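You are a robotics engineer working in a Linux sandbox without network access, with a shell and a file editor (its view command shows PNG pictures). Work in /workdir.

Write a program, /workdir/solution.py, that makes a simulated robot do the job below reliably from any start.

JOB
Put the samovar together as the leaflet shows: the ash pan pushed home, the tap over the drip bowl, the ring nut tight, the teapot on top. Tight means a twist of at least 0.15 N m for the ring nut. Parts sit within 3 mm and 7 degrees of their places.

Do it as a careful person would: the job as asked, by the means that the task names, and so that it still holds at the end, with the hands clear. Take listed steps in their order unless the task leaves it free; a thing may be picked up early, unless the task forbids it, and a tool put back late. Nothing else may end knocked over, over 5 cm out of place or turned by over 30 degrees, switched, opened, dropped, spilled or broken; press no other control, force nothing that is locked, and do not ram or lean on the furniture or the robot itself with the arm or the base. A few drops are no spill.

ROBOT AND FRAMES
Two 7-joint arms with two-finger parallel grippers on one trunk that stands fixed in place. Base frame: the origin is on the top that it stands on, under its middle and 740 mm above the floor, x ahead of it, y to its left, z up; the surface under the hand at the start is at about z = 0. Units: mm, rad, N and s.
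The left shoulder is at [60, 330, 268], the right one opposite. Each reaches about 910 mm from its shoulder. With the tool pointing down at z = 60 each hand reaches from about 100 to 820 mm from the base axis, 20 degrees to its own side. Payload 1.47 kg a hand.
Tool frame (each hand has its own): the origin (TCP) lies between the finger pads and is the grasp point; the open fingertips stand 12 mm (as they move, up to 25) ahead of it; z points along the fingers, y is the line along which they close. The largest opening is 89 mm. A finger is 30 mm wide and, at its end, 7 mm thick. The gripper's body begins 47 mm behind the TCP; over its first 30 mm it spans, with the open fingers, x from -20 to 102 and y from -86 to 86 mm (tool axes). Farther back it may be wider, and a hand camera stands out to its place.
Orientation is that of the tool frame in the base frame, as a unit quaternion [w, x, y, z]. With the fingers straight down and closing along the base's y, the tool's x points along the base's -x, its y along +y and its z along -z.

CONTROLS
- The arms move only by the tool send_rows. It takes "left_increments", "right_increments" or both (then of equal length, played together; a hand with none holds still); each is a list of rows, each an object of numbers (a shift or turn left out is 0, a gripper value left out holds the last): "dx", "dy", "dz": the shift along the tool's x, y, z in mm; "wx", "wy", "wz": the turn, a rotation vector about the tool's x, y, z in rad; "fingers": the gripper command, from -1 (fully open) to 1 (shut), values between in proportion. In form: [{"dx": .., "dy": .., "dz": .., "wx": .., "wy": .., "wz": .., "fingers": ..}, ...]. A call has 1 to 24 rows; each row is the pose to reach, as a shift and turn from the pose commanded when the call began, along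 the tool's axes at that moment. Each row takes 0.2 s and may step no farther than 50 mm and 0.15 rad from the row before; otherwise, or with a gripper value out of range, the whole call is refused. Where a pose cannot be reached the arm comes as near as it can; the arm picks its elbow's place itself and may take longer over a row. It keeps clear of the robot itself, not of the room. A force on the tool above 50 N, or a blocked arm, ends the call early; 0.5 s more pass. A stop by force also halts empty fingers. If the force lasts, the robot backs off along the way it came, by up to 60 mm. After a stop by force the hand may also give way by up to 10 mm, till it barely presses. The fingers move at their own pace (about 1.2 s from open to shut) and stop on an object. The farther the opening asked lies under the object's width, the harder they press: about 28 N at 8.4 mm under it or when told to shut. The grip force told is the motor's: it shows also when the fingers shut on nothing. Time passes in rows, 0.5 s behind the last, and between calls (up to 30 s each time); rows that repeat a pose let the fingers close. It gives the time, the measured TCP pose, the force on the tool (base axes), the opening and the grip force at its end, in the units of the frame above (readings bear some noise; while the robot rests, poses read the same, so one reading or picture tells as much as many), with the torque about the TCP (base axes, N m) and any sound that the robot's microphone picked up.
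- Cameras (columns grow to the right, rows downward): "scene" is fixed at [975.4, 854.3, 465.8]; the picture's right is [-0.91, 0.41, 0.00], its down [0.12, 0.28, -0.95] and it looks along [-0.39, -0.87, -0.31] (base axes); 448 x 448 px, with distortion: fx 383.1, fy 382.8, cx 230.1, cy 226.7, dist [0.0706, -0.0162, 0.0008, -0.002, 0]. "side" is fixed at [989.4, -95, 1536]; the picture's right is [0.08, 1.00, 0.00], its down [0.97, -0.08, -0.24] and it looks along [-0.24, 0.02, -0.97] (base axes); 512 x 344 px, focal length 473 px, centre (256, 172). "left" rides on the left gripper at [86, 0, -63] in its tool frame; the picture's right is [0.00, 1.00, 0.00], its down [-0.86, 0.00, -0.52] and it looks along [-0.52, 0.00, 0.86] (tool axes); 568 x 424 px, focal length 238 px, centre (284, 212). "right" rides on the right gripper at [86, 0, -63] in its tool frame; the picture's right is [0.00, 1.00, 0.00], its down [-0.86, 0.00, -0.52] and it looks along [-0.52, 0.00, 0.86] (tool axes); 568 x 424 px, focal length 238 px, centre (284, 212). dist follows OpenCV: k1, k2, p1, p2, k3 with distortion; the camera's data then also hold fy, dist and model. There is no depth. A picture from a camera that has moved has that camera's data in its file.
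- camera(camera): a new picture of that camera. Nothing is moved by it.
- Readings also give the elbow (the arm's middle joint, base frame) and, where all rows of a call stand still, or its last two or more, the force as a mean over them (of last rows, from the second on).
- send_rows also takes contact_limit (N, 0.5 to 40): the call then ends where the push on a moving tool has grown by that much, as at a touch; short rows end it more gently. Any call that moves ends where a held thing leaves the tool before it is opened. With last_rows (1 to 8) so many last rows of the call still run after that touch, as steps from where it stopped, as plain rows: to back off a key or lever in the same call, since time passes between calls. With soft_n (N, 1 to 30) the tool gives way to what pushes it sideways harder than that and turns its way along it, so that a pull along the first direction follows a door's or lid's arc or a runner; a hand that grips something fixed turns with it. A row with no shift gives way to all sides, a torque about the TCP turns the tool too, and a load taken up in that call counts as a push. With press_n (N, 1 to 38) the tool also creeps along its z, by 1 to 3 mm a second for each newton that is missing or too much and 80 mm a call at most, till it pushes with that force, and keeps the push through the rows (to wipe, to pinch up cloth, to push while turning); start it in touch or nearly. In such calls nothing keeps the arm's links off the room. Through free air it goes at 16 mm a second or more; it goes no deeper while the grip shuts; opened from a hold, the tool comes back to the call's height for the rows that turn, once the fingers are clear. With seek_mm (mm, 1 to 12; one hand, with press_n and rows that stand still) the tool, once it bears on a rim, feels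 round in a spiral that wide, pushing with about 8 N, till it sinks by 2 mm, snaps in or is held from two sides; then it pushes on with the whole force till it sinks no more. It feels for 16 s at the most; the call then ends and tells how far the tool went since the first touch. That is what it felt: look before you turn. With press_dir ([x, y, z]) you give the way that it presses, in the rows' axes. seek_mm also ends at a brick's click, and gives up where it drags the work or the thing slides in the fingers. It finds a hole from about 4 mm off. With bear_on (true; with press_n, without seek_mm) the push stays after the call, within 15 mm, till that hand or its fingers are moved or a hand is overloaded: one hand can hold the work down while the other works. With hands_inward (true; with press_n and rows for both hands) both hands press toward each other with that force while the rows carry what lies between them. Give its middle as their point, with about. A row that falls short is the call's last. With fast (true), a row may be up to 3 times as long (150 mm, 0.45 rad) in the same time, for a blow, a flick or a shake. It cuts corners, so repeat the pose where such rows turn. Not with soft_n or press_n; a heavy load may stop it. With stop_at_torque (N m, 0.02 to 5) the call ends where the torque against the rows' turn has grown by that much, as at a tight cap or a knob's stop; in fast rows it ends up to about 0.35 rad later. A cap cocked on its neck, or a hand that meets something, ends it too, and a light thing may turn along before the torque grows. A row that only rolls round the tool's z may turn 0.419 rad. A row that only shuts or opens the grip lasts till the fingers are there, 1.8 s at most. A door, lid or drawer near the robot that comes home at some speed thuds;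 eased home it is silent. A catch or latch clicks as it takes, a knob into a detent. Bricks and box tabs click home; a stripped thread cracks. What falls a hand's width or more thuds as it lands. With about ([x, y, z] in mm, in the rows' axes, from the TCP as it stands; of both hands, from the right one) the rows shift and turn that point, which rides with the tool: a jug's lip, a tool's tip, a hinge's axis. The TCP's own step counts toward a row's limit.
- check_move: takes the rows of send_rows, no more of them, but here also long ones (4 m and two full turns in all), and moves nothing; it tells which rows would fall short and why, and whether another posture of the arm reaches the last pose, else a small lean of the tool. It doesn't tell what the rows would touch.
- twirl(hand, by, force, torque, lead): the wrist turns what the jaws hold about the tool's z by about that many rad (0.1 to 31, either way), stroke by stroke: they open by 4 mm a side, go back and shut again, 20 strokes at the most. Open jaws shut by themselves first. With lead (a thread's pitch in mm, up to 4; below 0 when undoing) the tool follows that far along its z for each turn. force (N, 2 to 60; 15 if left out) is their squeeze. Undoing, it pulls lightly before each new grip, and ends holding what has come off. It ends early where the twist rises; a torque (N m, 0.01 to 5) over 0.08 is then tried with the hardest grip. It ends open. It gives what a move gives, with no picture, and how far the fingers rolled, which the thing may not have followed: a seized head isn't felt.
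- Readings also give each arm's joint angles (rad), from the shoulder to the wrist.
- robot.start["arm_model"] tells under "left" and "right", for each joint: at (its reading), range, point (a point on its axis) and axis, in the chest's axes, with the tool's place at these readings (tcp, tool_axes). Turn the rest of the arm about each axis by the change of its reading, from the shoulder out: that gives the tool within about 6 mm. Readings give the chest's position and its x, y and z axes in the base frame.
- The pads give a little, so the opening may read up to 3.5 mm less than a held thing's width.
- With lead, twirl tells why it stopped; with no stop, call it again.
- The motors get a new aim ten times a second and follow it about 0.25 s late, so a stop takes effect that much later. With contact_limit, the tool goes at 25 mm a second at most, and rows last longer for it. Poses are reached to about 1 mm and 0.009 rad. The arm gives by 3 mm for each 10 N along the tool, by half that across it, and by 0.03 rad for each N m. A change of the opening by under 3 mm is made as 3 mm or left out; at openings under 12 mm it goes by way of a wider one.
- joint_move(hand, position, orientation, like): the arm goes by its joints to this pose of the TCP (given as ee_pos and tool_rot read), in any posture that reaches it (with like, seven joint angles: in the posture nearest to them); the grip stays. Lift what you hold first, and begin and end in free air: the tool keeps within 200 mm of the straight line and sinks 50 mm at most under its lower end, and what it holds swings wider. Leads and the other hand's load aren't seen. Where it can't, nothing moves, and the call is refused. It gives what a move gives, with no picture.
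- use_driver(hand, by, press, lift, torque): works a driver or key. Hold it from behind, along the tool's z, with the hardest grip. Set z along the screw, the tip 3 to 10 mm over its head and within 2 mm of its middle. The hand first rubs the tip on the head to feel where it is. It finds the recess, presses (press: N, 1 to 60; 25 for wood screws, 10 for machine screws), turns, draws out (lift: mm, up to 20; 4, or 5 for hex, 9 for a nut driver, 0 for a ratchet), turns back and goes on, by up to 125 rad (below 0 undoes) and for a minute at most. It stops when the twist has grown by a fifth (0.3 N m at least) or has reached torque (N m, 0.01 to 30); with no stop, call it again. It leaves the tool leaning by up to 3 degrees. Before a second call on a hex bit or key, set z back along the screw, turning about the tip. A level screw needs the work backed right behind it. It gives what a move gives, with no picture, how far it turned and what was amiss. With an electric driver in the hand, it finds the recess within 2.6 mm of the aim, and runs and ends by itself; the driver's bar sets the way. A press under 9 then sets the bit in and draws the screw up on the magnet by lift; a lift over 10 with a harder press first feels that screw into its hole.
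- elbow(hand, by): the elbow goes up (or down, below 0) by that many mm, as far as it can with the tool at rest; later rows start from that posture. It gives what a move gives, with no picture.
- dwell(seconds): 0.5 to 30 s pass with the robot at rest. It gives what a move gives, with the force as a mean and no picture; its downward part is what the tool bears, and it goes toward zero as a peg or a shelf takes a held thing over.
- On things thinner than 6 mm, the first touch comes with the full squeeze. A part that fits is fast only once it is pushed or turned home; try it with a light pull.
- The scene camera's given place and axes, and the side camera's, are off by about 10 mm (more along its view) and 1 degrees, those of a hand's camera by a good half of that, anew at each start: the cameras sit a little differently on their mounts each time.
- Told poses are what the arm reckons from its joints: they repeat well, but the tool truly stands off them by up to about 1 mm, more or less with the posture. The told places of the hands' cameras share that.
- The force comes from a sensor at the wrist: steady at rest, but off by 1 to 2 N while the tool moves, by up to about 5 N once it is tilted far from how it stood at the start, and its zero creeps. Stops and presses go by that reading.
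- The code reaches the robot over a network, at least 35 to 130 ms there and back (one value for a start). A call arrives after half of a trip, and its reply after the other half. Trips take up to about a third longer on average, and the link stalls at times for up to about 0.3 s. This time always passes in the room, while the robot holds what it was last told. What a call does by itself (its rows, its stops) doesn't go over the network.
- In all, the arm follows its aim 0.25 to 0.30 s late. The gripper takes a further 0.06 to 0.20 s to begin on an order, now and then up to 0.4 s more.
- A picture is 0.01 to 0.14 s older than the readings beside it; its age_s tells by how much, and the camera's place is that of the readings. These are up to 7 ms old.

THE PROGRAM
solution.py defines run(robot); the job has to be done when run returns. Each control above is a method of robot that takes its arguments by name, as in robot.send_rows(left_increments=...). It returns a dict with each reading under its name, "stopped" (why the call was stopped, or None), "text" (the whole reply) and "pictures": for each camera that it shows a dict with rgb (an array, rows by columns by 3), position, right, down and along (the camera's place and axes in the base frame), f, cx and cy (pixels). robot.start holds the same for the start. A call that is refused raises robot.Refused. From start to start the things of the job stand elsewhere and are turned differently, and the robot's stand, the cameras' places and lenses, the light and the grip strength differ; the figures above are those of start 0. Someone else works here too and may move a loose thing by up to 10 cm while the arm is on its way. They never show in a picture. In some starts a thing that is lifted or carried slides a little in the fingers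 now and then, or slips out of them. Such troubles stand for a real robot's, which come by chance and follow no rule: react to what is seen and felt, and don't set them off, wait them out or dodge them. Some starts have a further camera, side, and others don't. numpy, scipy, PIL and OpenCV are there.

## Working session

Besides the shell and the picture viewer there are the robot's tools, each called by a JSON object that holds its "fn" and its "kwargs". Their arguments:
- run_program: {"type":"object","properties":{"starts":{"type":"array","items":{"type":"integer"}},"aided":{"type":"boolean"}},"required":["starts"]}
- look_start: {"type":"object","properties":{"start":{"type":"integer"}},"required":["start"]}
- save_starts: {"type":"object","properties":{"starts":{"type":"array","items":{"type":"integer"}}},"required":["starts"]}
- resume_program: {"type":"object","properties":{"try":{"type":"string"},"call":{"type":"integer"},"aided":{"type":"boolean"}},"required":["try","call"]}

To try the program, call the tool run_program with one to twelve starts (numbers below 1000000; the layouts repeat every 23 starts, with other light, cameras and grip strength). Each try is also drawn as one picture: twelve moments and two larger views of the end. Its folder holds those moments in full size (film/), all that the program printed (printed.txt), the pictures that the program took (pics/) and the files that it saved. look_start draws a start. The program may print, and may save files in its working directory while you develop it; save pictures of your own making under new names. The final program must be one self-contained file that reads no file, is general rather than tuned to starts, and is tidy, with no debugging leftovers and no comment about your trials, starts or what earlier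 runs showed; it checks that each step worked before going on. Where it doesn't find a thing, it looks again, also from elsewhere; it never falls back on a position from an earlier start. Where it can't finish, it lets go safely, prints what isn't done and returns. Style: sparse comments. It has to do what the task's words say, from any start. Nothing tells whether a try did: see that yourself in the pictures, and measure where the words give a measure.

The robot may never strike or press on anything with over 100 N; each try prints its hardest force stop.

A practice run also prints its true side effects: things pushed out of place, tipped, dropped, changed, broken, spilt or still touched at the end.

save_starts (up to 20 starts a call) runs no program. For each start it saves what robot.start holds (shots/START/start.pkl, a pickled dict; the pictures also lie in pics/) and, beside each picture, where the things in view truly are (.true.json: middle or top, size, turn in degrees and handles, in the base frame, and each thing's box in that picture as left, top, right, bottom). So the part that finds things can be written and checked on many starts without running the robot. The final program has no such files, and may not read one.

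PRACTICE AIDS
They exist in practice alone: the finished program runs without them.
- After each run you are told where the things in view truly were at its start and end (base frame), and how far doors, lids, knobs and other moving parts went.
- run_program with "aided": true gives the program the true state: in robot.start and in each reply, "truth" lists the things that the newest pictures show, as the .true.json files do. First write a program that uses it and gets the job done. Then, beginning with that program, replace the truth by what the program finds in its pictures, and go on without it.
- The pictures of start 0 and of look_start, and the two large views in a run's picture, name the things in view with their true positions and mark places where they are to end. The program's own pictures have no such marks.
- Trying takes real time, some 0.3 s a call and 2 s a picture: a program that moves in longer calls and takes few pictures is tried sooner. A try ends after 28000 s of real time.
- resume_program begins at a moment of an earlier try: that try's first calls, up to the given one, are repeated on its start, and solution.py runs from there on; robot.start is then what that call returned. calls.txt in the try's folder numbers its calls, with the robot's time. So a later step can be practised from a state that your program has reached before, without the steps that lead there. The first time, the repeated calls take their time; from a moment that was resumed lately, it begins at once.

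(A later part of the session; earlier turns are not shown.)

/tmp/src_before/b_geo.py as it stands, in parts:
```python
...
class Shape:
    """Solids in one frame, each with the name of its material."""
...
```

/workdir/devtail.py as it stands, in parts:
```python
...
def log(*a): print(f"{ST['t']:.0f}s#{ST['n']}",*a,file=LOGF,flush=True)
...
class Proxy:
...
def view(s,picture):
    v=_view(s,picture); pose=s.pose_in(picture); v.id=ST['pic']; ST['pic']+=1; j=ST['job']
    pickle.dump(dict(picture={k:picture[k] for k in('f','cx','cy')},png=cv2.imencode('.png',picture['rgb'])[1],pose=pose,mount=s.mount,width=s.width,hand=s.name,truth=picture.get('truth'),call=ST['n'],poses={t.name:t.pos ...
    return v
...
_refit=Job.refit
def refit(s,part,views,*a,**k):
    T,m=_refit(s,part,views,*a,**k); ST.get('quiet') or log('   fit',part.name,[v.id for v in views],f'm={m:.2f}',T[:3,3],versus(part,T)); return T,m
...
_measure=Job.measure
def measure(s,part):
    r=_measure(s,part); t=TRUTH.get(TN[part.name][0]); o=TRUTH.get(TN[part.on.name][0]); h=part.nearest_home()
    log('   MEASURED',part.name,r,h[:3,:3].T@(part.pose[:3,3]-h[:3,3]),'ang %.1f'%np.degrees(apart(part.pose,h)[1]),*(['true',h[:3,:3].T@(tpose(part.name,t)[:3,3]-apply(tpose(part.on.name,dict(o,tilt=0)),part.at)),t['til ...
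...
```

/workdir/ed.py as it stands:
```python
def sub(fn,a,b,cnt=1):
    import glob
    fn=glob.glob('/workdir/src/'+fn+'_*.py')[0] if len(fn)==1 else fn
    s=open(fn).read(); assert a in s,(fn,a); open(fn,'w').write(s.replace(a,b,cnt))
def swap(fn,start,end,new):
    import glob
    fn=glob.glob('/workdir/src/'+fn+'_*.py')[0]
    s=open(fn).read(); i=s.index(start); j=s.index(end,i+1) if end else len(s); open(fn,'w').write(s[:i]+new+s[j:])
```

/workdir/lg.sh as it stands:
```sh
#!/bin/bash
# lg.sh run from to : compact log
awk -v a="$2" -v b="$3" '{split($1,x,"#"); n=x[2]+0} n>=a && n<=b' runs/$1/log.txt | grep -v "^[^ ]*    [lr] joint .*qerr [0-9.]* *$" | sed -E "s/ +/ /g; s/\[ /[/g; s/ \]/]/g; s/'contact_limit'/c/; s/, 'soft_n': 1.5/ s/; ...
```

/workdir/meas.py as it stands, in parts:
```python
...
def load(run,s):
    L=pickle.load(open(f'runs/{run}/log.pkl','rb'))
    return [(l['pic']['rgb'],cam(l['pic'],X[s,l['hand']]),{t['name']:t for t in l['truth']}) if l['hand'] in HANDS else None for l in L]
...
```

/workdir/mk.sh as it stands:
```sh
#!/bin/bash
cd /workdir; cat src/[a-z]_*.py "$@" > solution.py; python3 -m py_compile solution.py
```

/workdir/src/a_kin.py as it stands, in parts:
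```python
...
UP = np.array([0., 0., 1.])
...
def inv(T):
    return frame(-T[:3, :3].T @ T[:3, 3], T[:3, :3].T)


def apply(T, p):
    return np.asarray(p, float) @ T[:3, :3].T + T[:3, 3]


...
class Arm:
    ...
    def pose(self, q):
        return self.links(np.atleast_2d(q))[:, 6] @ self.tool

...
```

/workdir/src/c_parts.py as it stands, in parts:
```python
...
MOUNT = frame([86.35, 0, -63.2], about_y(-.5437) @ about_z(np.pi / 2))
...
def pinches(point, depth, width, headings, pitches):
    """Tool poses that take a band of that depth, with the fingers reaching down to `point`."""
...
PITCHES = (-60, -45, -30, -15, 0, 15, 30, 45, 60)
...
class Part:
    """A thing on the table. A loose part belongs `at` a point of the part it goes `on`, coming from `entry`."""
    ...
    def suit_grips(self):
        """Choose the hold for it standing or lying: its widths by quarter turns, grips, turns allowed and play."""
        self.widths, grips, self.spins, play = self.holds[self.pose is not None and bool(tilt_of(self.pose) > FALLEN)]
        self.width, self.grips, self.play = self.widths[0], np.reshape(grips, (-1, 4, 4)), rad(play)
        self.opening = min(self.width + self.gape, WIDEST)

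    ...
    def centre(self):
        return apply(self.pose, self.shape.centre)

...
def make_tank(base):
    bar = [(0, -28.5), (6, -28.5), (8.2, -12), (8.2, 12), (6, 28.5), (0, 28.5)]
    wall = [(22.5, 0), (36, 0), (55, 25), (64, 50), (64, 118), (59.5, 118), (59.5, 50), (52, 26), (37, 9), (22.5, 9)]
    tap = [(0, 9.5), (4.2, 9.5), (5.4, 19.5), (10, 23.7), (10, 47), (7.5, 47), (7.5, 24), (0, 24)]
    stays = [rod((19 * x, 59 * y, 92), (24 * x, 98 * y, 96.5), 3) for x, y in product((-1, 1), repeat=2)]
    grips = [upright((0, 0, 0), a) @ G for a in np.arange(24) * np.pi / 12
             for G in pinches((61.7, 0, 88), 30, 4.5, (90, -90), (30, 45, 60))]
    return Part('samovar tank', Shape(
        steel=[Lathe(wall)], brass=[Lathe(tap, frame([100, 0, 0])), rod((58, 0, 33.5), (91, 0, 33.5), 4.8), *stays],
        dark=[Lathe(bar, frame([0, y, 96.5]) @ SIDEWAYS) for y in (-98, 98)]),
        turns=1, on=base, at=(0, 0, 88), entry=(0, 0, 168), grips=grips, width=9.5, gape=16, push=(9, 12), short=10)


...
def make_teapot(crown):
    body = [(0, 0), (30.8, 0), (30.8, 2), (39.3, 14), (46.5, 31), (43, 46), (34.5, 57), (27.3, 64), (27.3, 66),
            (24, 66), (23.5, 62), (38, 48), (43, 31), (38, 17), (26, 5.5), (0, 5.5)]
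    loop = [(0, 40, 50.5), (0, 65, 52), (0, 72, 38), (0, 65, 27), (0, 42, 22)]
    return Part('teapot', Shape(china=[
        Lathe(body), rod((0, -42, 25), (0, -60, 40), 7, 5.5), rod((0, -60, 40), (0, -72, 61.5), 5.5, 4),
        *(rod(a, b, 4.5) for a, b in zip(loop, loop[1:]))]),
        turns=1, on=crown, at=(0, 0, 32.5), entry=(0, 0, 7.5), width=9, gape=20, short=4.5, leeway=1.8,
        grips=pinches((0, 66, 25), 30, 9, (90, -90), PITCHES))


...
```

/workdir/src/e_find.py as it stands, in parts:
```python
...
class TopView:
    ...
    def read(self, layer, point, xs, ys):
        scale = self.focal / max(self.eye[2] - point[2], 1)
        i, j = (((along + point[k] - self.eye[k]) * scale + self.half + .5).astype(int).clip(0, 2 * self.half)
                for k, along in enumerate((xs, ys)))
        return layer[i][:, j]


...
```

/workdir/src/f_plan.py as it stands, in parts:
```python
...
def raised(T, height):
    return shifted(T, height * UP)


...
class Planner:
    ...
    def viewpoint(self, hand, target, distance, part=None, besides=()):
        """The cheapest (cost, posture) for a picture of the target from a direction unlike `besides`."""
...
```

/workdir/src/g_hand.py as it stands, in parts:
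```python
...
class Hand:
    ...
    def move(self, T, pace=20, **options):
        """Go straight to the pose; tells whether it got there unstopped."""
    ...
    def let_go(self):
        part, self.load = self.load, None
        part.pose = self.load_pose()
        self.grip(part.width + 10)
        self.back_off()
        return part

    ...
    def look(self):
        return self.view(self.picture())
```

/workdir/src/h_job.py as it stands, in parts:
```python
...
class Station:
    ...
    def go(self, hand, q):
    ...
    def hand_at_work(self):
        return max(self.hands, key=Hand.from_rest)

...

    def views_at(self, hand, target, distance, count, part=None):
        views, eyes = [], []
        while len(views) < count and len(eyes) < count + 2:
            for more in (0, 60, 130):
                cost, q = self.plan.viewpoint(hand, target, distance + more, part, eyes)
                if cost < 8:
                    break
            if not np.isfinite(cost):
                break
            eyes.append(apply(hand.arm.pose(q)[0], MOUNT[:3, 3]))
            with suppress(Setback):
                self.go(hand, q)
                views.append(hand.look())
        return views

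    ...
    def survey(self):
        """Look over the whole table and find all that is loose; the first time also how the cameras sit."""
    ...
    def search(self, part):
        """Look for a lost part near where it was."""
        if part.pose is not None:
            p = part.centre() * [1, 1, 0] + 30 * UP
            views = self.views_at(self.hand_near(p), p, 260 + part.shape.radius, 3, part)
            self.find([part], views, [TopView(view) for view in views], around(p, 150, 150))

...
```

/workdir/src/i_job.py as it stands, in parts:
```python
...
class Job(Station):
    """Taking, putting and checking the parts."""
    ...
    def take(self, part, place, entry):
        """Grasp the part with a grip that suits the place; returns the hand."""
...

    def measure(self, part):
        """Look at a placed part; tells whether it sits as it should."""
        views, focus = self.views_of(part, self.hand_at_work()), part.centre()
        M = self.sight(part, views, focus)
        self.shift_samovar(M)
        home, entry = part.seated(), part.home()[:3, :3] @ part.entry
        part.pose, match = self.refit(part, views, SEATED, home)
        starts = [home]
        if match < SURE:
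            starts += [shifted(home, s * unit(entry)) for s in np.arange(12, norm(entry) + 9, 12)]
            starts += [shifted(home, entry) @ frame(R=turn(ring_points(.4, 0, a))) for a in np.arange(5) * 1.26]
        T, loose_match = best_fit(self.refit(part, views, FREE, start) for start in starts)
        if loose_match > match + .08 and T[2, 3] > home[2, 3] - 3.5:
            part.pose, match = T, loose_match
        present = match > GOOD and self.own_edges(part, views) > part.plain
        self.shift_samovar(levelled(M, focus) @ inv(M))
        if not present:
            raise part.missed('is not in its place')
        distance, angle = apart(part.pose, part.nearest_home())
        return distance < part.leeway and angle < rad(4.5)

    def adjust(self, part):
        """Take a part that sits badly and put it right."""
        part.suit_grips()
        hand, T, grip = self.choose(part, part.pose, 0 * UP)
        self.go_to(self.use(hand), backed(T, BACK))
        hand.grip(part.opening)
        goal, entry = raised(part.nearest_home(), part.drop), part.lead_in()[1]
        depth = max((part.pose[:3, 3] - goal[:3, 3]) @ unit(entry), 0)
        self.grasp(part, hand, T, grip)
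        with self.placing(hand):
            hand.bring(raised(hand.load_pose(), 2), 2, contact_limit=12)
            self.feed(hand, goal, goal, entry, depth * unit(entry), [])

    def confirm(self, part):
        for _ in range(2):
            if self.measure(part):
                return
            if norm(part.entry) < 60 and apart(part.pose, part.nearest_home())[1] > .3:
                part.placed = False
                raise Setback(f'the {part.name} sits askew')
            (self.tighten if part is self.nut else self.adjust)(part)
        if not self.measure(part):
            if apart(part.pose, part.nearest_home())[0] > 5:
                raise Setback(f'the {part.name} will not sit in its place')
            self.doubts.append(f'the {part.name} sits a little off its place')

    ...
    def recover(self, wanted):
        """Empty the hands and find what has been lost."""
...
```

```bash
cd /workdir; ./lg.sh 017_start5032 396 480 150 | grep -E "held|SETBACK|grasp|mount|put_away|set_down|w [0-9]\.|w 1[0-9]\." | head -90
```

```text
785s#399 settle teapot [102, 103] m=0.61 [487.2 19. 12.] err [0.2 -1. -0.] tilt 0.0/0 yaw 0.2
792s#402 settle teapot [102, 103, 104] m=0.56 [486.9 18.9 12.] err [-0.1 -1.1 0.] tilt 0.0/0 yaw 0.1
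792s#402 fit teapot [104] m=0.51 [486.8 18.9 10.4] err [-0.2 -1.1 -1.6] tilt 0.2/0 yaw 0.0
792s#402 grasp teapot right 
799s#405 r [0 0 0] at [484. 82.5 65.4] F [0. -0.1 -0.3] w 8.7 26.7 
800s#406 r [-3.9 -0. -14.5] at [483.8 82.7 80.3] F [0.9 0.1 -2.7] w 8.7 26.7 
802s#407 r [-11.6 -0.1 -43.5] at [483.6 82.7 125.2] F [-0.2 -0.3 -2.1] w 8.7 26.9 
802s#408 SETBACK mount the teapot has shifted in the fingers
802s#408 mount teapot 
802s#408 put_away right 
802s#408 set_down right 
808s#411 r [4.9 -0.3 22.2] {c: 6} at [475.2 110.1 72.7] F [0. 0. -2.1] w 8.7 26.7 
810s#412 r [3.9 0.4 11.7] {c: 5} at [474.9 110.3 65.7] F [0. -0.3 -1.3] w 8.7 27.2 STOP6 Fnged by as much as was a 
811s#413 r [0 0 0] at [474.7 110.3 65.6] F [-0.3 -0.4 0.3] w 18.9 0.1 
813s#414 r [-0. -0. -25.] at [475. 104. 89.4] F [0.2 0.1 -0.1] w 18.9 0.0 
814s#415 r [-0.1 -0.1 -45.] at [475.2 92.6 132.9] F [-0.3 -0.1 0.] w 18.9 0.2 
824s#423 grasp teapot right 
831s#426 r [0 0 0] at [474.7 109.6 65.8] F [0.2 -0.1 0.1] w 8.7 26.6 
833s#427 r [-3.9 0. -14.5] at [474.8 108.9 80.6] F [0.2 -0.2 -1.2] w 8.7 26.6 
834s#428 r [-11.7 0.1 -43.4] at [474.5 109.5 125.7] F [-0.2 -0.5 -1.5] w 8.7 26.7 
834s#429 held teapot 110 [473.7 85.7 33.9] err [-0.4 -1.1 -1.3] tilt 43.9/44 yaw -0.4 
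834s#429 SETBACK insert the teapot cannot be put with this grip
834s#429 mount teapot 
834s#429 put_away right 
834s#429 set_down right 
841s#432 held teapot 111 [459.2 93.2 22.5] err [0.5 -1.1 -0.8] tilt 21.6/21 yaw 0.4 
845s#433 r [-18.5 0.5 25.2] {c: 6} at [401.6 127.5 61.1] F [-0.4 0. -1.8] w 8.7 26.5 
847s#434 r [-9.9 -0.2 6.8] {c: 5} at [400.7 129. 54.8] F [-0.4 -0.6 -0.1] w 8.7 27.1 STOP5 Fnged by as much as was a 
848s#435 r [0 0 0] at [400.1 128. 54.8] F [-0.4 -0.5 0.3] w 18.4 0.1 
850s#436 r [0.2 0. -25.] at [383.8 137.4 71.1] F [-0.3 -0.3 0.1] w 18.4 0.2 
851s#437 r [0.4 0.1 -45.] at [361.2 150. 92.9] F [-0.2 -0.2 0.1] w 18.4 0.1 
858s#444 grasp teapot right 
866s#447 r [0 0 0] at [419.4 117.3 65.3] F [0.7 0.1 0.7] w 9.2 27.0 
867s#448 r [-3.9 0. -14.5] at [419.4 117.7 80.1] F [0.1 -0.3 -2.] w 8.7 26.7 
869s#449 r [-11.8 0.1 -43.4] at [419.6 117.7 126.] F [0. 0. -0.2] w 8.7 27.1 
869s#450 held teapot 115 [439.1 106. 34.3] err [0.2 -1.4 -2.1] tilt 44.4/45 yaw 0.3 
869s#450 SETBACK insert the teapot cannot be put with this grip
869s#450 mount teapot 
869s#450 put_away right 
869s#450 set_down right 
875s#453 held teapot 116 [437.2 114. 23.3] err [1.1 -0.8 -1.3] tilt 22.9/22 yaw 0.2 
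880s#454 r [-18.7 0.4 27.4] {c: 6} at [382.6 147.9 58.7] F [-0.2 -0.1 -1.7] w 8.7 27.1 
881s#455 r [-9.7 0.6 6.5] {c: 5} at [382.1 147.6 51.7] F [-0.2 0. -1.4] w 8.7 26.8 STOP5 Fnged by as much as was a 
882s#456 r [0 0 0] at [382. 147.5 51.6] F [-0.3 -0.2 0.2] w 18.4 0.1 
884s#457 r [0. -0. -25.] at [364.4 156.9 67.1] F [-0.2 -0.3 0.1] w 18.4 0.0 
885s#458 r [0. 0.1 -45.] at [359.6 160.2 71.2] F [0.2 -0.2 0.3] w 18.4 0.1 
886s#460 r [34. -1.1 -25.1] at [359.8 160.2 71.2] F [0.1 -0.4 0.1] w 18.4 0.0 
887s#461 r [70.7 0.7 -49.8] at [359.8 160.2 71.2] F [0.1 -0.3 0.3] w 18.4 0.2 
890s#464 r [55.3 8.4 -24.1] at [368.5 146.6 130.4] F [-0.4 -0.1 0.2] w 18.4 0.1 
891s#465 r [51.2 13.3 -29.8] at [372.3 126.8 187.5] F [-0.2 -0.4 0.] w 18.4 0.0 
892s#466 r [47.1 16.5 -35.9] at [370.5 105.5 244.9] F [-0.4 -0.1 0.2] w 18.4 0.0 
893s#467 r [42.6 22.1 -38.8] at [364.5 77.7 300.1] F [0. -0.1 0.2] w 18.4 0.0 
900s#472 grasp teapot right 
908s#475 r [0 0 0] at [399.6 137.6 65.6] F [0.1 0.7 -0.1] w 9.2 27.7 
909s#476 r [-3.9 0. -14.5] at [400.1 137.4 81.2] F [0. 0.1 0.4] w 8.7 27.1 
911s#477 r [-11.6 0.1 -43.5] at [399.6 137.3 125.3] F [0.2 -0.2 -2.5] w 8.7 26.8 
911s#478 SETBACK mount the teapot has shifted in the fingers
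911s#478 mount teapot 
911s#478 put_away right 
911s#478 set_down right 
```

```bash
cd /workdir; cat > tp.py <<'E'
import glob,re,pickle,numpy as np,solution as S
np.set_printoptions(precision=1,suppress=True)
for d in sorted(glob.glob('runs/01[0-9]_*')+glob.glob('runs/009_*')+glob.glob('runs/02[0-9]_*')):
    try: L=open(d+'/log.txt').read().split('\n')
    except: continue
    vs=None
    for i,l in enumerate(L):
        if re.search(r' grasp teapot (left|right)',l):
            call=int(l.split()[0].split('#')[1])
            if vs is None: vs=[pickle.load(open(f,'rb')) for f in glob.glob(d+'/view*.pkl')]; vs.sort(key=lambda v:v['call'])
            before=[v for v in vs if v['call']<=call][-1]; after=[v for v in vs if v['call']>call][0]
            if after['load']!='teapot' or not after['truth'] or 'small teapot' not in after['truth']: continue
            H=after['held']; G=S.inv(H)
            pitch=np.degrees(np.arctan2(G[1,2],-G[2,2]))
            w=[x for x in L[i:i+8] if ' w ' in x]
            f=re.search(r' w ([\d.]+) ([\d.]+)',w[3] if len(w)>3 else w[-1])
            ts=[v['truth']['small teapot']['tilt'] for v in vs if v['call']>call and v['call']<call+16 and v['load']=='teapot' and v['truth'] and 'small teapot' in v['truth']]
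            print(d[5:],call,'cam',int(np.sign(G[1,0])),'lean %.0f'%pitch,G[:3,3],f.groups(),ts)
E
python3 tp.py
```

```text
010_start2073 367 cam 1 lean -0 [ 0.  66.1 50.3] ('8.9', '27.9') [0, 4, 4]
010_start2075 349 cam -1 lean 0 [ 0.  65.9 50.6] ('8.8', '28.0') [0, 0, 0]
010_start2077 496 cam -1 lean -0 [ 0.  65.7 49.3] ('8.7', '27.7') [0, 4, 2]
010_start2080 305 cam -1 lean 0 [-0.  65.7 49.2] ('8.9', '28.3') [0, 1, 1]
010_start2088 481 cam 1 lean -15 [-0.  68.1 53.3] ('8.7', '28.2') [10, 13, 14]
010_start2090 43 cam -1 lean -0 [-0.  66.3 49.5] ('8.8', '27.7') [0, 2]
010_start2090 345 cam -1 lean 0 [-0.  65.4 50.2] ('8.8', '27.9') [0, 2, 2]
010_start2092 330 cam -1 lean -15 [ 0.  68.  53.2] ('8.8', '28.4') [27, 3]
010_start2092 351 cam 1 lean -0 [-0.  65.8 49.6] ('8.8', '27.3') [0, 2, 2]
015_start3013 366 cam -1 lean 15 [ 0.  63.  52.1] ('8.8', '28.5') [0, 0, 0]
015_start3022 302 cam -1 lean 0 [ 0.  66.3 49.8] ('8.7', '27.8') [0, 1, 1]
016_start4007 439 cam -1 lean 0 [ 0.  65.6 49.7] ('8.7', '27.7') [0, 0, 0]
016_start4008 355 cam -1 lean -0 [-0.  66.2 49.8] ('8.8', '28.4') [0, 1, 0]
016_start4010 43 cam -1 lean -0 [-0.  66.2 49.8] ('8.7', '27.7') [0, 0]
016_start4010 380 cam -1 lean 0 [ 0.  65.7 50.5] ('8.7', '27.4') [0, 0, 1]
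016_start4017 43 cam -1 lean 0 [ 0.  66.5 50.5] ('8.7', '26.9') [0, 1]
016_start4017 389 cam -1 lean -0 [-0.  65.9 49.7] ('8.7', '26.9') [0, 1, 0]
017_start5015 370 cam -1 lean 15 [ 0.  63.7 52.9] ('8.8', '26.6') [44, 19]
017_start5015 391 cam -1 lean 0 [-0.  65.8 49.6] ('8.8', '26.5') [0, 1, 0]
017_start5017 331 cam -1 lean 0 [-0.  66.7 50.2] ('8.7', '25.0') [0, 0, 0]
017_start5024 47 cam -1 lean 0 [ 0.  66.8 50.2] ('8.7', '27.3') [0, 1]
017_start5024 352 cam -1 lean -0 [-0.  65.5 49.5] ('8.7', '27.0') [0, 1, 0]
017_start5028 376 cam -1 lean -0 [ 0.  66.1 49.3] ('8.7', '27.9') [0, 1, 1]
017_start5032 402 cam -1 lean 15 [-0.  63.7 53.4] ('8.7', '26.7') [0, 0]
017_start5032 423 cam -1 lean 15 [ 0.  63.4 53.8] ('8.7', '26.6') [44, 21]
017_start5032 444 cam -1 lean 15 [-0.  63.4 53.3] ('8.7', '26.7') [45, 22]
017_start5032 472 cam -1 lean 15 [ 0.  64.6 53.6] ('8.7', '27.1') [0, 1]
017_start5032 492 cam 1 lean 15 [ 0.  64.2 53.8] ('8.7', '26.9') [0, 2, 2]
017_start5033 372 cam -1 lean 0 [-0.  65.7 49.8] ('8.8', '28.1') [0, 0, 0]
017_start5034 48 cam -1 lean 0 [-0.  65.9 49.9] ('8.8', '28.6') [0, 1]
017_start5034 393 cam -1 lean -0 [-0.  66.1 50.1] ('8.8', '27.8') [0, 1, 1]
017_start5036 351 cam -1 lean -15 [ 0.  68.4 53.1] ('8.8', '24.1') [44, 1, 1]
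```

```bash
cd /workdir; ./lg.sh 017_start5033 185 225 170
```

```text
350s#185 r [-0.7 -0.4 34.5] {c: 6} at [582. -509. 128.6] F [2.4 -0.3 -1.8] w 26.0 0.1 
352s#186 r [0 0 0] at [582.4 -509.2 128.1] F [3.4 -1.2 -1.5] w 8.4 27.9 
353s#187 r [10.6 -0. -10.6] at [582. -508.9 143.3] F [2.5 -0.7 -8.] w 8.4 27.7 
355s#188 r [31.7 -0.1 -31.9] at [582.2 -508.7 188.2] F [2.1 -0.4 -8.] w 8.4 27.9 
355s#189 held tank 53 [523.3 -480.9 72.9] err [-1.5 0.7 -1.6] tilt 2.0/2 yaw -0.3 
355s#189 insert right 
363s#192 r [0. -0.4 0.4] {c: 8} at [561.4 -119.8 407.7] F [1.5 0.3 -4.9] w 8.0 27.9 
363s#193 held tank 54 [531.3 -173.7 290.7] err [0.3 -1.9 -1.4] tilt 0.6/1 yaw -0.0 
363s#193 sight m=0.33 [-0. -0.4 0.] yaw -0.0 err [0.8 0. 0.] tilt 0.0/0 yaw -0.0
368s#194 r [-10.1 0.9 10.1] {c: 8} at [562. -119.6 392.5] F [1.1 0.6 -4.9] w 8.0 27.9 
368s#195 held tank 55 [531.2 -172.7 275.2] err [0.3 -1.4 -1.9] tilt 0.2/0 yaw 0.0 
368s#195 sight m=0.39 [-0.1 -0.4 0.] yaw -0.0 err [0.7 0. 0.] tilt 0.0/0 yaw -0.0
368s#195 feed right 
372s#196 r [-2.9 0.8 2.8] {c: 5} at [561.6 -120.3 388.8] F [1.2 0.4 -4.8] w 8.0 27.4 
374s#197 r [-8.4 0.5 8.6] {c: 9 s} at [561.9 -120.3 376.6] F [1.5 -0.8 -4.1] w 8.0 27.9 
382s#198 r [-113.7 6.9 115.7] {c: 12 s} at [561.7 -120. 216.4] F [1.9 0.3 -1.3] w 8.0 27.8 
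383s#199 r [0 0 0] at [561.6 -120.1 214.2] F [1.2 0.2 1.] w 19.6 0.1 
385s#200 r [0.1 -0.1 -25.] at [547. -110.3 232.6] F [1. 0.4 1.] w 19.6 0.0 
386s#201 r [0.2 -0.2 -45.] at [520.5 -93.1 265.1] F [1.3 0.7 1.] w 19.6 0.1 
386s#201 measure tank 
391s#206 sight m=0.59 [-0. -2.8 -0.] yaw -0.2 err [0.8 -2.4 -0.] tilt 0.0/0 yaw -0.2
391s#206 fit tank [56, 57] m=0.51 [530.4 -172.4 99.7] err [-0.2 0.8 -0.3] tilt 0.2/0 yaw 0.0
391s#206 fit tank [56, 57] m=0.51 [529.9 -171.9 97.9] err [-0. 0.7 -1.7] tilt 1.0/0 yaw 0.0
391s#206 MEASURED tank False [0.5 -2.9 -0.3] ang 0.2 true [-1. 0.2 0.] 0 err [-0.2 0.8 -0.2] tilt 0.1/0 yaw 0.0
391s#206 adjust tank 
398s#209 r [0 0 0] at [585. -109.4 266.] F [2.2 -0.2 -0.7] w 25.6 0.1 
398s#209 grasp tank right 
401s#210 r [0.4 -0.2 35.8] {c: 8} at [587.9 -135.2 241.] F [2.3 -0.2 -0.5] w 25.6 0.2 
403s#211 r [-0.2 -0.3 34.8] {c: 6} at [590.7 -159.5 216.7] F [2.3 -0.1 -0.7] w 25.6 0.0 
404s#212 r [0 0 0] at [591.7 -159.9 215.3] F [3.2 -1.7 -0.4] w 8.4 28.4 
406s#213 r [1.4 0. -1.4] {c: 12} at [591.7 -160.4 216.6] F [1.7 -0.5 -4.] w 8.4 28.2 
406s#213 feed right 
407s#214 r [3.4 0.8 0.4] {c: 5} at [591.3 -161.8 219.6] F [2.9 1.3 -6.7] w 8.4 28.2 
409s#215 r [-4.9 0. 4.9] {c: 9 s} at [591.5 -162.4 215.5] F [0.3 -0.3 1.7] w 8.0 27.8 
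410s#216 r [0 0 0] at [591. -161.9 213.6] F [1.9 -0.5 -0.9] w 19.6 0.1 
412s#217 r [0.2 -0. -25.] at [588.6 -144.8 231.7] F [2.1 -0.2 -0.5] w 19.6 0.1 
413s#218 r [0.4 -0. -45.] at [583.4 -114.1 263.8] F [1.9 -0.6 -0.7] w 19.6 0.1 
413s#218 measure tank 
419s#223 sight m=0.57 [-0.6 2.4 0.] yaw -0.0 err [0.1 0. 0.] tilt 0.0/0 yaw -0.2
419s#223 fit tank [58, 59] m=0.52 [529.2 -173.1 99.6] err [-1.2 0.2 -0.4] tilt 0.2/0 yaw 0.4
419s#223 fit tank [58, 59] m=0.51 [528.5 -173.2 98.2] err [-1.2 -0. -1.4] tilt 0.9/0 yaw 0.3
419s#223 MEASURED tank True [0.7 0.2 -0.4] ang 2.4 true [-0.9 0.4 0.] 0 err [-1.2 0.2 -0.4] tilt 0.2/0 yaw 0.4
419s#223 mount tap key 
419s#223 take tap key 
419s#223 inspect tap key right 
```

```bash
cd /workdir; cat tr.py | head -20; python3 tr.py 017_start5033 "samovar tank" "samovar base" | tail -22; python3 tr.py 017_start5017 "samovar tank" "samovar base" | tail -14; for d in runs/017_*; do grep -h "MEASURED samovar tank" $d/log.txt | sed -E 's/ +/ /g' | cut -c1-150; done
```

```text
import pickle,sys,os,numpy as np
run,names=sys.argv[1],sys.argv[2:]; last={}
for i in range(500):
    f=f'runs/{run}/view{i}.pkl'
    if not os.path.exists(f): break
    d=pickle.load(open(f,'rb'))
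    for n,t in (d['truth'] or {}).items():
        if any(k in n for k in names) or not names:
            c=np.r_[t['centre'],t['yaw'],t.get('tilt',0)]
            if n in last and abs(c-last[n][0]).max()>2.1 and d['load']not in (n,n.split()[-1]): print(f"view {last[n][1]}->{i} #{last[n][2]}->{d['call']}",n,last[n][0],'->',c)
            last[n]=c,i,d['call']
view 20->21 #55->62 samovar tank [ 527. -462.   99. -180.    1.] -> [ 524. -462.   71. -179.    0.]
view 55->56 #195->204 samovar tank [ 508. -168.  336.  -98.    0.] -> [ 508. -170.  159.  -98.    0.]
view 57->58 #206->221 samovar tank [ 508. -170.  159.  -98.    0.] -> [ 508. -169.  159. -101.    0.]
view 50->51 #172->181 samovar tank [ 574. -136.  334.   90.    0.] -> [ 574. -134.  159.   91.    0.]
374s#223 MEASURED samovar tank True [ 0.2 0.1 -0.2] ang 1.1 true [-1.8 0.4 0. ] 0 err [ 1.8 0.6 -0.1] tilt 0.1/0 yaw 0.0
353s#183 MEASURED samovar tank True [-0.2 -0.1 0.4] ang 1.6 true [-0.8 0.6 0. ] 0 err [ 0.1 -0.6 0.4] tilt 0.1/0 yaw 0.2
380s#206 MEASURED samovar tank True [ 0.6 0.1 -0.3] ang 0.3 true [-0.8 0.6 0. ] 0 err [ 0.5 0. -0.3] tilt 0.2/0 yaw -0.8
401s#205 MEASURED samovar tank True [ 0.3 0.1 -0.1] ang 0.3 true [-1. 0.2 -0. ] 0 err [ 0.2 -0.3 -0.1] tilt 0.3/0 yaw 0.4
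479s#258 MEASURED samovar tank True [0.4 0.5 0.1] ang 0.9 true [-0.8 0.9 0. ] 0 err [ 0.9 -0.2 0. ] tilt 0.2/0 yaw -0.3
391s#206 MEASURED samovar tank False [ 0.5 -2.9 -0.3] ang 0.2 true [-1. 0.2 0. ] 0 err [-0.2 0.8 -0.2] tilt 0.1/0 yaw 0.0
419s#223 MEASURED samovar tank True [ 0.7 0.2 -0.4] ang 2.4 true [-0.9 0.4 0. ] 0 err [-1.2 0.2 -0.4] tilt 0.2/0 yaw 0.4
348s#194 MEASURED samovar tank True [ 1. 0.8 -0.6] ang 0.2 true [-0.8 0.7 0. ] 0 err [ 0.6 -1. -0.6] tilt 0.1/0 yaw 0.1
350s#190 MEASURED samovar tank True [ 0.1 -1.3 -0.3] ang 0.7 true [-0.8 -0.7 0. ] 0 err [ 1.4 0.1 -0.3] tilt 0.1/0 yaw 0.2
```

```bash
cd /workdir; ./lg.sh 017_start5034 186 205 170; echo; ./lg.sh 017_start5034 266 280 170; echo ;./lg.sh 017_start5028 222 245 170
```

```text
335s#186 r [-113.3 -11.4 114.1] {c: 12 s} at [496.2 -50.7 217.1] F [-1.1 0.7 -1.6] w 8.0 28.1 
338s#187 r [0 0 0] at [496.5 -50.4 216.9] F [-0.3 0.4 0.1] w 19.6 0.1 
340s#188 r [0.6 0.5 -25.] at [499.2 -66.9 232.9] F [-0.2 0.4 -0.1] w 19.6 0.1 
341s#189 r [0.6 0.3 -45.] at [504.6 -97.6 266.7] F [-0.4 0.3 -0.2] w 19.6 0.1 
341s#189 measure tank 
348s#194 sight m=0.62 [0.1 -0.2 -0.1] yaw -0.0 err [-1.2 -0.8 -0.1] tilt 0.0/0 yaw 0.3
348s#194 fit tank [53, 54] m=0.51 [437.6 -59.5 99.3] err [0.6 -1. -0.7] tilt 0.1/0 yaw 0.1
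348s#194 fit tank [53, 54] m=0.53 [435.8 -59.4 98.5] err [-0.7 -1. -1.7] tilt 0.5/0 yaw 0.3
348s#194 MEASURED tank True [1. 0.8 -0.6] ang 0.2 true [-0.8 0.7 0.] 0 err [0.6 -1. -0.6] tilt 0.1/0 yaw 0.1
348s#194 mount tap key 
348s#194 locate tap key 
348s#194 search tap key 
348s#194 measure tap key 
355s#199 sight m=0.48 [-0.7 1.1 0.2] yaw -0.0 err [-0.1 0.1 -0.4] tilt 0.1/0 yaw 0.0
355s#199 fit tap key [55, 56] m=0.28 [536.9 -59.8 122.5] err [-164.1 49.2 122.5] tilt 0.0/0 yaw 59.5
355s#199 fit tap key [55, 56] m=0.23 [534.7 -60.2 118.7] err [-164.2 48.5 118.6] tilt 4.8/0 yaw 72.2
355s#199 fit tap key [55, 56] m=0.21 [541.1 -60.4 118.7] err [-163.9 48.6 118.4] tilt 8.8/0 yaw 55.3
355s#199 fit tap key [55, 56] m=0.13 [539.4 -57.2 149.4] err [-163.9 49.6 149.2] tilt 7.1/0 yaw 52.8
355s#199 fit tap key [55, 56] m=0.18 [539.7 -54.8 142.] err [-164. 41.8 138.8] tilt 29.0/0 yaw 55.0
355s#199 fit tap key [55, 56] m=0.11 [536.9 -56.8 144.2] err [-154.3 46.3 141.5] tilt 26.2/0 yaw 58.0
355s#199 fit tap key [55, 56] m=0.15 [531. -61.1 140.] err [-161.7 55.5 137.4] tilt 25.8/0 yaw 62.4
355s#199 fit tap key [55, 56] m=0.09 [543.1 -60.5 140.] err [-168. 56.6 136.6] tilt 29.9/0 yaw 56.9
355s#199 fit tap key [55, 56] m=0.16 [540.7 -58.7 148.2] err [-173.7 45.5 144.] tilt 33.1/0 yaw 48.7
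355s#199 SETBACK measure the tap key is not in its place
355s#199 survey 
358s#200 l [0 0 0] at [310.2 459.7 517.4] F [0.2 0.8 0.5] w 88.8 0.1 
360s#201 r [0 0 0] at [537.6 -140.8 197.8] F [-0.2 0.4 -0.1] w 88.8 0.1 

485s#269 settle tank lid [81, 82] m=0.68 [440.1 279.4 12.] err [0.1 -0.6 0.] tilt 0.0/0 yaw 0.1
490s#271 l [0 0 0] at [460.2 331.1 127.] F [-0.7 0.8 -0.1] w 28.8 0.0 
490s#272 settle tank lid [81, 82, 83] m=0.64 [440.1 279.5 12.] err [0.1 -0.5 0.] tilt 0.0/0 yaw 0.1
490s#272 fit tank lid [83] m=0.57 [440. 279.5 12.8] err [-0. -0.4 0.8] tilt 0.1/0 yaw 0.3
490s#272 grasp tank lid left 
493s#273 l [0.2 -0.7 35.3] {c: 8} at [451.2 331.7 93.2] F [-0.4 0.6 0.4] w 28.8 0.0 
496s#274 l [-0.2 0.3 35.2] {c: 6} at [442. 331.8 59.2] F [-0.7 1. 1.5] w 28.8 0.0 STOP9 Fnged by as much as was a 
497s#275 l [-0.3 0.6 -70.1] at [459.8 330.8 127.2] F [-0.3 0.6 0.2] w 28.8 0.1 
497s#275 SETBACK grasp the fingers met something at the tank lid
497s#275 mount tank lid 
497s#275 take tank lid 
500s#276 inspect tank lid right 

431s#222 r [0.4 0.6 0.5] {c: 8} at [447.3 -90.7 232.8] F [-0.6 0.5 -0.3] w 6.1 27.9 
431s#223 held tap key 59 [447.8 -91.2 169.] err [0.8 0.3 0.] tilt 1.0/1 yaw 0.4 
431s#223 sight m=0.39 [-0.5 0.5 0.2] yaw -0.5 err [-0.2 -0.5 0.1] tilt 0.3/0 yaw -0.1
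433s#224 r [-0. -1.9 14.] {c: 8} at [444.9 -90.6 219.] F [-0.1 0.4 -0.3] w 6.1 27.6 
433s#225 held tap key 60 [445.2 -89.2 155.3] err [0.3 0.2 -0.7] tilt 1.4/3 yaw -0.1 
433s#225 sight m=0.41 [-0.5 0.6 0.3] yaw -0.6 err [-0.2 -0.5 0.1] tilt 0.3/0 yaw -0.2
433s#225 feed right 
435s#226 r [0.6 0.5 5.3] {c: 5} at [444.8 -89.5 213.1] F [-0.2 0.3 0.] w 6.1 27.3 
437s#227 r [-0.2 -0.1 12.] {c: 3 s} at [445.5 -89.2 201.4] F [-0.2 0.5 -0.3] w 6.1 27.3 
438s#228 r [-0.2 -0.1 8.5] {c: 3.5 s} at [445.5 -89.5 193.1] F [-0.3 0.5 -0.6] w 6.1 27.1 
440s#229 r [0 0 0] at [445.5 -89.5 193.1] F [-0.3 0.6 -0.2] w 16.0 0.0 
442s#230 r [-0.1 0. -25.] at [445.2 -90.1 217.] F [-0.5 0.4 0.] w 16.0 0.0 
444s#231 r [-0.2 0. -45.] at [444.9 -90.2 262.8] F [-0.1 0.1 -0.1] w 16.0 0.1 
444s#231 measure tap key 
450s#237 sight m=0.36 [-0.5 1. 0.3] yaw -0.4 err [-0.2 0.3 0.2] tilt 0.3/0 yaw 0.0
450s#237 fit tap key [61, 62] m=0.39 [446. -89.1 123.3] err [0. -0.1 0.3] tilt 0.0/1 yaw -0.2
450s#237 fit tap key [61, 62] m=0.48 [446.1 -90.9 120.7] err [0.1 -1.9 -2.3] tilt 0.2/1 yaw -0.9
450s#237 fit tap key [61, 62] m=0.44 [446.5 -91.9 122.7] err [0.1 -1.1 -0.4] tilt 4.1/1 yaw -0.4
450s#237 fit tap key [61, 62] m=0.21 [443.8 -86.9 147.8] err [-0.4 2. 24.8] tilt 4.1/1 yaw -6.9
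450s#237 fit tap key [61, 62] m=0.23 [446.3 -83.8 147.7] err [2. -8.7 20.6] tilt 32.7/1 yaw 7.7
450s#237 fit tap key [61, 62] m=0.14 [448.9 -92.6 146.8] err [10.9 -3.7 22.5] tilt 17.8/1 yaw 0.9
450s#237 fit tap key [61, 62] m=0.14 [444.4 -84.7 142.2] err [3.6 9.1 18.2] tilt 15.6/1 yaw -8.3
450s#237 fit tap key [61, 62] m=0.12 [447.1 -84.8 148.9] err [-5. 7.2 24.9] tilt 15.3/1 yaw 11.3
450s#237 fit tap key [61, 62] m=0.10 [444.4 -88.4 143.] err [-9.7 -4.3 18.2] tilt 21.4/1 yaw 10.7
450s#237 MEASURED tap key False [-0.1 -1.6 -2.7] ang 1.0 true [-0.7 0.5 0.] 1 err [0.1 -1.9 -2.6] tilt 0.2/1 yaw -0.9
450s#237 adjust tap key 
450s#237 SETBACK adjust no grip for the tap key
450s#237 mount tap key 
450s#237 measure tap key 
455s#242 sight m=0.37 [0. 0.1 0.3] yaw -0.1 err [-0.2 0.2 0.2] tilt 0.3/0 yaw -0.1
455s#242 fit tap key [63, 64] m=0.41 [445.9 -89.6 123.3] err [-0.1 -0.6 0.3] tilt 0.0/1 yaw -1.2
455s#242 fit tap key [63, 64] m=0.42 [445.7 -89.4 123.3] err [-0.2 -0.5 0.3] tilt 0.4/1 yaw -1.2
455s#242 fit tap key [63, 64] m=0.44 [446. -92. 123.] err [-0.1 -1.2 -0.1] tilt 3.9/1 yaw -1.1
455s#242 fit tap key [63, 64] m=0.18 [444.1 -88.4 142.1] err [-0.7 2.8 19.] tilt 5.7/1 yaw -5.9
455s#242 fit tap key [63, 64] m=0.22 [446.1 -84. 147.5] err [1.8 -9. 20.4] tilt 32.8/1 yaw 5.0
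455s#242 fit tap key [63, 64] m=0.17 [450. -93.7 146.2] err [10.9 -4.4 22.3] tilt 15.4/1 yaw -2.9
455s#242 fit tap key [63, 64] m=0.15 [444.5 -84.1 144.4] err [3.5 9.8 20.4] tilt 15.5/1 yaw -4.3
455s#242 fit tap key [63, 64] m=0.13 [446.5 -84.6 150.] err [-5.1 6.5 26.3] tilt 13.3/1 yaw 6.6
455s#242 fit tap key [63, 64] m=0.09 [445.4 -90.3 142.9] err [-9.6 -5.6 17.9] tilt 22.6/1 yaw 2.6
455s#242 MEASURED tap key True [-0.1 -0.3 -0.1] ang 1.1 true [-0.7 0.5 0.] 1 err [-0.1 -0.6 -0.] tilt 0.0/1 yaw -1.2
455s#242 mount tank lid 
455s#242 take tank lid 
455s#242 inspect tank lid right 
```

```bash
cd /workdir; cat > e3.py <<'E'

def run(robot):
    robot=Proxy(robot); job=Job(robot); job.survey()
    pot=[p for p in job.parts if p.name=='teapot'][0]
    for rep in range(2):
      for pitch,z,y in [(15,25,66),(15,21,66),(-15,21,66),(30,17,68),(-30,17,68),(45,14,70),(0,22,66)]:
        if rep and z==25: continue
        pot.holds=(([9],pinches((0,y,z),30,9,(90,-90),[pitch]),1,(0,)),)*2; pot.suit_grips(); pot.tried=[]
        try:
            job.recover(pot); spot=pot.pose.copy()
            hand=job.take(pot,spot,0*UP)
            for height,pace in (15,5),(45,12): hand.move(raised(hand.pose,height),pace)
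            hand.move(raised(hand.pose,60),30); hand.move(raised(hand.pose,-60),30)
            v=hand.look(); G=inv(hand.held)
            print(pitch,z,'cam',np.sign(G[1,0]),'lean %.0f'%np.degrees(np.arctan2(G[1,2],-G[2,2])),G[:3,3],'tilt',TRUTH['small teapot']['tilt'],hand.width,flush=True)
            hand.move(raised(hand.pose,-45),10,contact_limit=10); hand.move(raised(hand.pose,-15),4,contact_limit=6); hand.let_go()
        except Setback as e: print(pitch,z,e)
E
./mk.sh devtail.py e3.py
```

```text
(no output)
```

{"fn": "run_program", "kwargs": {"starts": [5032,5015], "aided": true}}

```text
start 5032: the program ran to its end; ended at 495 s after 300 calls; force stops 0; side effects: none; picture: runs/018_start5032/film.png
truly, at the start (base frame, mm): samovar base middle [697.0, -205.0, 140.0], turned -1.0 degrees; ash pan middle [595.0, 36.0, 29.0], turned 90.0 degrees; drip bowl middle [731.0, 254.0, 28.0], turned -130.0 degrees; sealing ring middle [421.0, -117.0, 16.0], turned 11.0 degrees; samovar tank middle [513.0, -340.0, 71.0], turned 90.0 degrees; tap key middle [640.0, -374.0, 38.0], turned 94.0 degrees; tank lid middle [490.0, 230.0, 27.0], turned 90.0 degrees; samovar crown middle [525.0, -551.0, 32.0], turned 133.0 degrees; small teapot middle [489.0, 20.0, 45.0], turned 93.0 degrees; tea infuser middle [676.0, -10.0, 35.0], turned -92.0 degrees; teapot lid middle [707.0, 164.0, 34.0], turned 9.0 degrees; ring nut middle [741.0, -370.0, 21.0], turned 38.0 degrees; turkish delight box middle [286.0, 160.0, 11.0], turned -174.0 degrees; samovar leaflet middle [263.0, -353.0, 133.0], turned 90.0 degrees; dried mint box middle [280.0, 260.0, 9.0], turned 175.0 degrees; fruit leather pack middle [155.0, 180.0, 9.0], turned 172.0 degrees
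truly, at the end (base frame, mm): samovar base middle [697.0, -205.0, 140.0], turned -1.0 degrees; ash pan middle [595.0, 36.0, 29.0], turned 90.0 degrees; drip bowl middle [731.0, 254.0, 28.0], turned -130.0 degrees; sealing ring middle [421.0, -117.0, 16.0], turned 11.0 degrees; samovar tank middle [513.0, -340.0, 71.0], turned 90.0 degrees; tap key middle [640.0, -374.0, 38.0], turned 94.0 degrees; tank lid middle [490.0, 230.0, 27.0], turned 90.0 degrees; samovar crown middle [525.0, -551.0, 32.0], turned 133.0 degrees; small teapot middle [490.0, 61.0, 45.0], turned 93.0 degrees; tea infuser middle [676.0, -10.0, 35.0], turned -92.0 degrees; teapot lid middle [707.0, 164.0, 34.0], turned 9.0 degrees; ring nut middle [741.0, -370.0, 21.0], turned 38.0 degrees; turkish delight box middle [286.0, 160.0, 11.0], turned -174.0 degrees; dried mint box middle [280.0, 260.0, 9.0], turned 175.0 degrees; samovar board middle [580.0, -125.0, 14.0], turned 90.0 degrees; fruit leather pack middle [155.0, 180.0, 9.0], turned 172.0 degrees
15 25 cam -1.0 lean -15 [-0.  68.6 52.6] tilt 10 8.7
15 21 cam -1.0 lean -15 [ 0.  67.4 48.3] tilt 0 8.7
-15 21 cam -1.0 lean 15 [-0.  63.7 49.2] tilt 0 8.7
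30 17 cam -1.0 lean -30 [ 0.  71.9 46.7] tilt 0 8.7
-30 17 cam 1.0 lean -30 [-0.  72.6 46.2] tilt 0 8.7
45 14 cam -1.0 lean -45 [ 0.  75.5 42.7] tilt 0 8.7
0 22 cam -1.0 lean -0 [ 0.  65.4 47.5] tilt 0 8.7
15 21 cam -1.0 lean -15 [-0.  68.7 49.7] tilt 45 8.7
-15 21 the teapot is not where it was
30 17 cam -1.0 lean -30 [ 0.  71.6 47. ] tilt 0 8.7
-30 17 cam 1.0 lean -30 [-0.  72.5 46.5] tilt 0 8.7
45 14 cam -1.0 lean -45 [ 0.  76.  43.3] tilt 0 8.7
0 22 cam -1.0 lean 0 [ 0.  65.9 47.3] tilt 0 8.7

start 5015: the program ran to its end; ended at 410 s after 246 calls; force stops 0; side effects: none; picture: runs/018_start5015/film.png
truly, at the start (base frame, mm): samovar base middle [592.0, -125.0, 140.0], turned 90.0 degrees; ash pan middle [727.0, 178.0, 29.0], turned -56.0 degrees; drip bowl middle [757.0, -174.0, 24.0], turned -94.0 degrees; sealing ring middle [690.0, -260.0, 16.0], turned 90.0 degrees; samovar tank middle [513.0, -340.0, 71.0], turned 90.0 degrees; tap key middle [662.0, -328.0, 38.0], turned 8.0 degrees; tank lid middle [453.0, 240.0, 27.0], turned -147.0 degrees; samovar crown middle [488.0, -528.0, 32.0], turned 24.0 degrees; small teapot middle [429.0, -27.0, 45.0], turned -93.0 degrees; tea infuser middle [580.0, 34.0, 35.0], turned 3.0 degrees; teapot lid middle [661.0, 1.0, 34.0], turned -17.0 degrees; ring nut middle [663.0, -490.0, 21.0], turned -52.0 degrees; samovar leaflet middle [259.0, -346.0, 133.0], turned 85.0 degrees; turkish delight box middle [286.0, 160.0, 11.0], turned -174.0 degrees; dried mint box middle [280.0, 260.0, 9.0], turned 175.0 degrees; fruit leather pack middle [155.0, 180.0, 9.0], turned 172.0 degrees
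truly, at the end (base frame, mm): samovar base middle [592.0, -125.0, 140.0], turned 90.0 degrees; ash pan middle [727.0, 178.0, 29.0], turned -56.0 degrees; drip bowl middle [757.0, -174.0, 24.0], turned -94.0 degrees; sealing ring middle [690.0, -260.0, 16.0], turned 90.0 degrees; samovar tank middle [513.0, -340.0, 71.0], turned 90.0 degrees; tap key middle [662.0, -328.0, 38.0], turned 8.0 degrees; tank lid middle [453.0, 240.0, 27.0], turned -147.0 degrees; samovar crown middle [488.0, -528.0, 32.0], turned 24.0 degrees; small teapot middle [429.0, -75.0, 45.0], turned -91.0 degrees; tea infuser middle [580.0, 34.0, 35.0], turned 3.0 degrees; teapot lid middle [661.0, 1.0, 34.0], turned -18.0 degrees; ring nut middle [663.0, -490.0, 21.0], turned -52.0 degrees; samovar board middle [580.0, -125.0, 14.0], turned 90.0 degrees; samovar leaflet middle [259.0, -346.0, 133.0], turned 85.0 degrees; turkish delight box middle [286.0, 160.0, 11.0], turned -174.0 degrees; fruit leather pack middle [155.0, 180.0, 9.0], turned 172.0 degrees
15 25 cam -1.0 lean -15 [-0.  68.7 53. ] tilt 44 8.8
15 21 the teapot is not where it was
-15 21 cam -1.0 lean 15 [ 0.  64.1 49.4] tilt 0 8.8
30 17 cam -1.0 lean -30 [ 0.  72.2 46.4] tilt 0 8.8
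-30 17 cam 1.0 lean -30 [-0.  72.4 46.9] tilt 0 8.8
45 14 no grip for the teapot
0 22 cam -1.0 lean 0 [ 0.  65.7 46.3] tilt 0 8.8
15 21 cam -1.0 lean -15 [ 0.  67.9 49.6] tilt 0 8.8
-15 21 cam -1.0 lean 15 [ 0.  64.1 49.1] tilt 0 8.8
30 17 cam -1.0 lean -30 [-0.  72.2 46.6] tilt 0 8.8
-30 17 no grip for the teapot
45 14 no grip for the teapot
0 22 cam -1.0 lean -0 [ 0.  65.9 46.7] tilt 0 8.8
```

```bash
cd /workdir; python3 - <<'E'
from ed import *
sub('c',"""    return Part('teapot', Shape(china=[""","""    grips = [G for pitch in PITCHES
             for G in pinches((0, 66 + (pitch / 22) ** 2, 22 - abs(pitch) / 5.5), 30, 9, (90, -90), [pitch])]
    return Part('teapot', Shape(china=[""")
sub('c',"""short=4.5, leeway=1.8,
        grips=pinches((0, 66, 25), 30, 9, (90, -90), PITCHES))""","""short=4.5, leeway=2, grips=grips)""")
swap('h','    def views_at(','    def refit(','''    def views_at(self, hand, target, distance, count, part=None, besides=()):
        views, eyes = [], [view.eye for view in besides]
        while len(views) < count and len(eyes) < len(besides) + count + 2:
            for more in (0, 60, 130):
                cost, q = self.plan.viewpoint(hand, target, distance + more, part, eyes)
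                if cost < 8:
                    break
            if not np.isfinite(cost):
                break
            eyes.append(apply(hand.arm.pose(q)[0], MOUNT[:3, 3]))
            with suppress(Setback):
                self.go(hand, q)
                views.append(hand.look())
        return views

    def views_of(self, part, hand, besides=()):
        return self.views_at(hand, apply(part.pose, part.sight), 130 + 1.3 * part.shape.radius, 2, part, besides)

''')
sub('i','''    def measure(self, part):
        """Look at a placed part; tells whether it sits as it should."""
        views, focus = self.views_of(part, self.hand_at_work()), part.centre()
''','''    def measure(self, part, views):
        """Add to the views of a placed part; tells whether it sits as it should."""
        views += self.views_of(part, self.hand_at_work(), views)
        focus = part.centre()
''')
sub('i','''    def adjust(self, part):''','''    def sits_well(self, part):
        views = []
        return self.measure(part, views) or self.measure(part, views)

    def adjust(self, part):''')
sub('i',"            if self.measure(part):\n","            if self.sits_well(part):\n")
sub('i',"        if not self.measure(part):\n","        if not self.sits_well(part):\n")
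sub('i',"                self.measure(part)\n","                self.measure(part, [])\n")
sub('c',"push=(9, 12), short=10)","push=(9, 12), short=10,\n        leeway=3.5)")
sub('devtail.py',"def measure(s,part):\n    r=_measure(s,part)","def measure(s,part,views):\n    r=_measure(s,part,views)")
E
./mk.sh; ls shots | head -50; ls shots/2 shots/2/pics 2>/dev/null; grep -n "^2 \|^start 2\b" truth_all.txt | head; ls -d runs/*_start* | awk -F start '{print $0, $2%23}' | awk '$2==2'
```

```text
0
1
10
11
12
13
14
15
16
17
18
19
2
20
21
22
3
4
5
6
7
8
9
shots/2:
pics
start.pkl

shots/2/pics:
000_left.json
000_left.png
000_left.true.json
000_right.json
000_right.png
000_right.true.json
000_scene.json
000_scene.png
000_scene.true.json
000_side.json
000_side.png
000_side.true.json
runs/009_start1014 2
```

{"fn": "look_start", "kwargs": {"start": 2}}

```text
time_s: 0.0
left_ee_pos: [460.2, 343.2, 355.9]
left_tool_rot: [0.0, -0.001, 1.0, 0.0]
left_force: [0.0, 0.0, 0.0]
left_wrist_torque: [0.0, 0.0, 0.0]
left_width: 88.8
left_grasp_force: 0.2
left_joint angles: [1.527, -0.815, -1.004, 1.892, -0.67, 1.726, -2.557]
left_elbow: [96.0, 526.0, 489.1]
right_ee_pos: [380.4, -92.8, 383.3]
right_tool_rot: [0.0, 0.0, 1.0, 0.0]
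right_force: [0.0, 0.0, 0.0]
right_wrist_torque: [0.0, 0.0, 0.0]
right_width: 88.8
right_grasp_force: 0.0
right_joint angles: [0.754, -0.255, -0.098, 1.859, -0.024, 1.536, -2.48]
right_elbow: [46.9, -349.9, 564.9]
chest position: [-0.1, -0.0, 268.0]
chest axes: [[1.0, 0.0004, 0.0], [-0.0004, 1.0, 0.0], [0.0, 0.0, 1.0]]
pictures: runs/019_start2/pics/000_scene.png, runs/019_start2/pics/000_right.png, runs/019_start2/pics/000_left.png, runs/019_start2/pics/000_side.png
```

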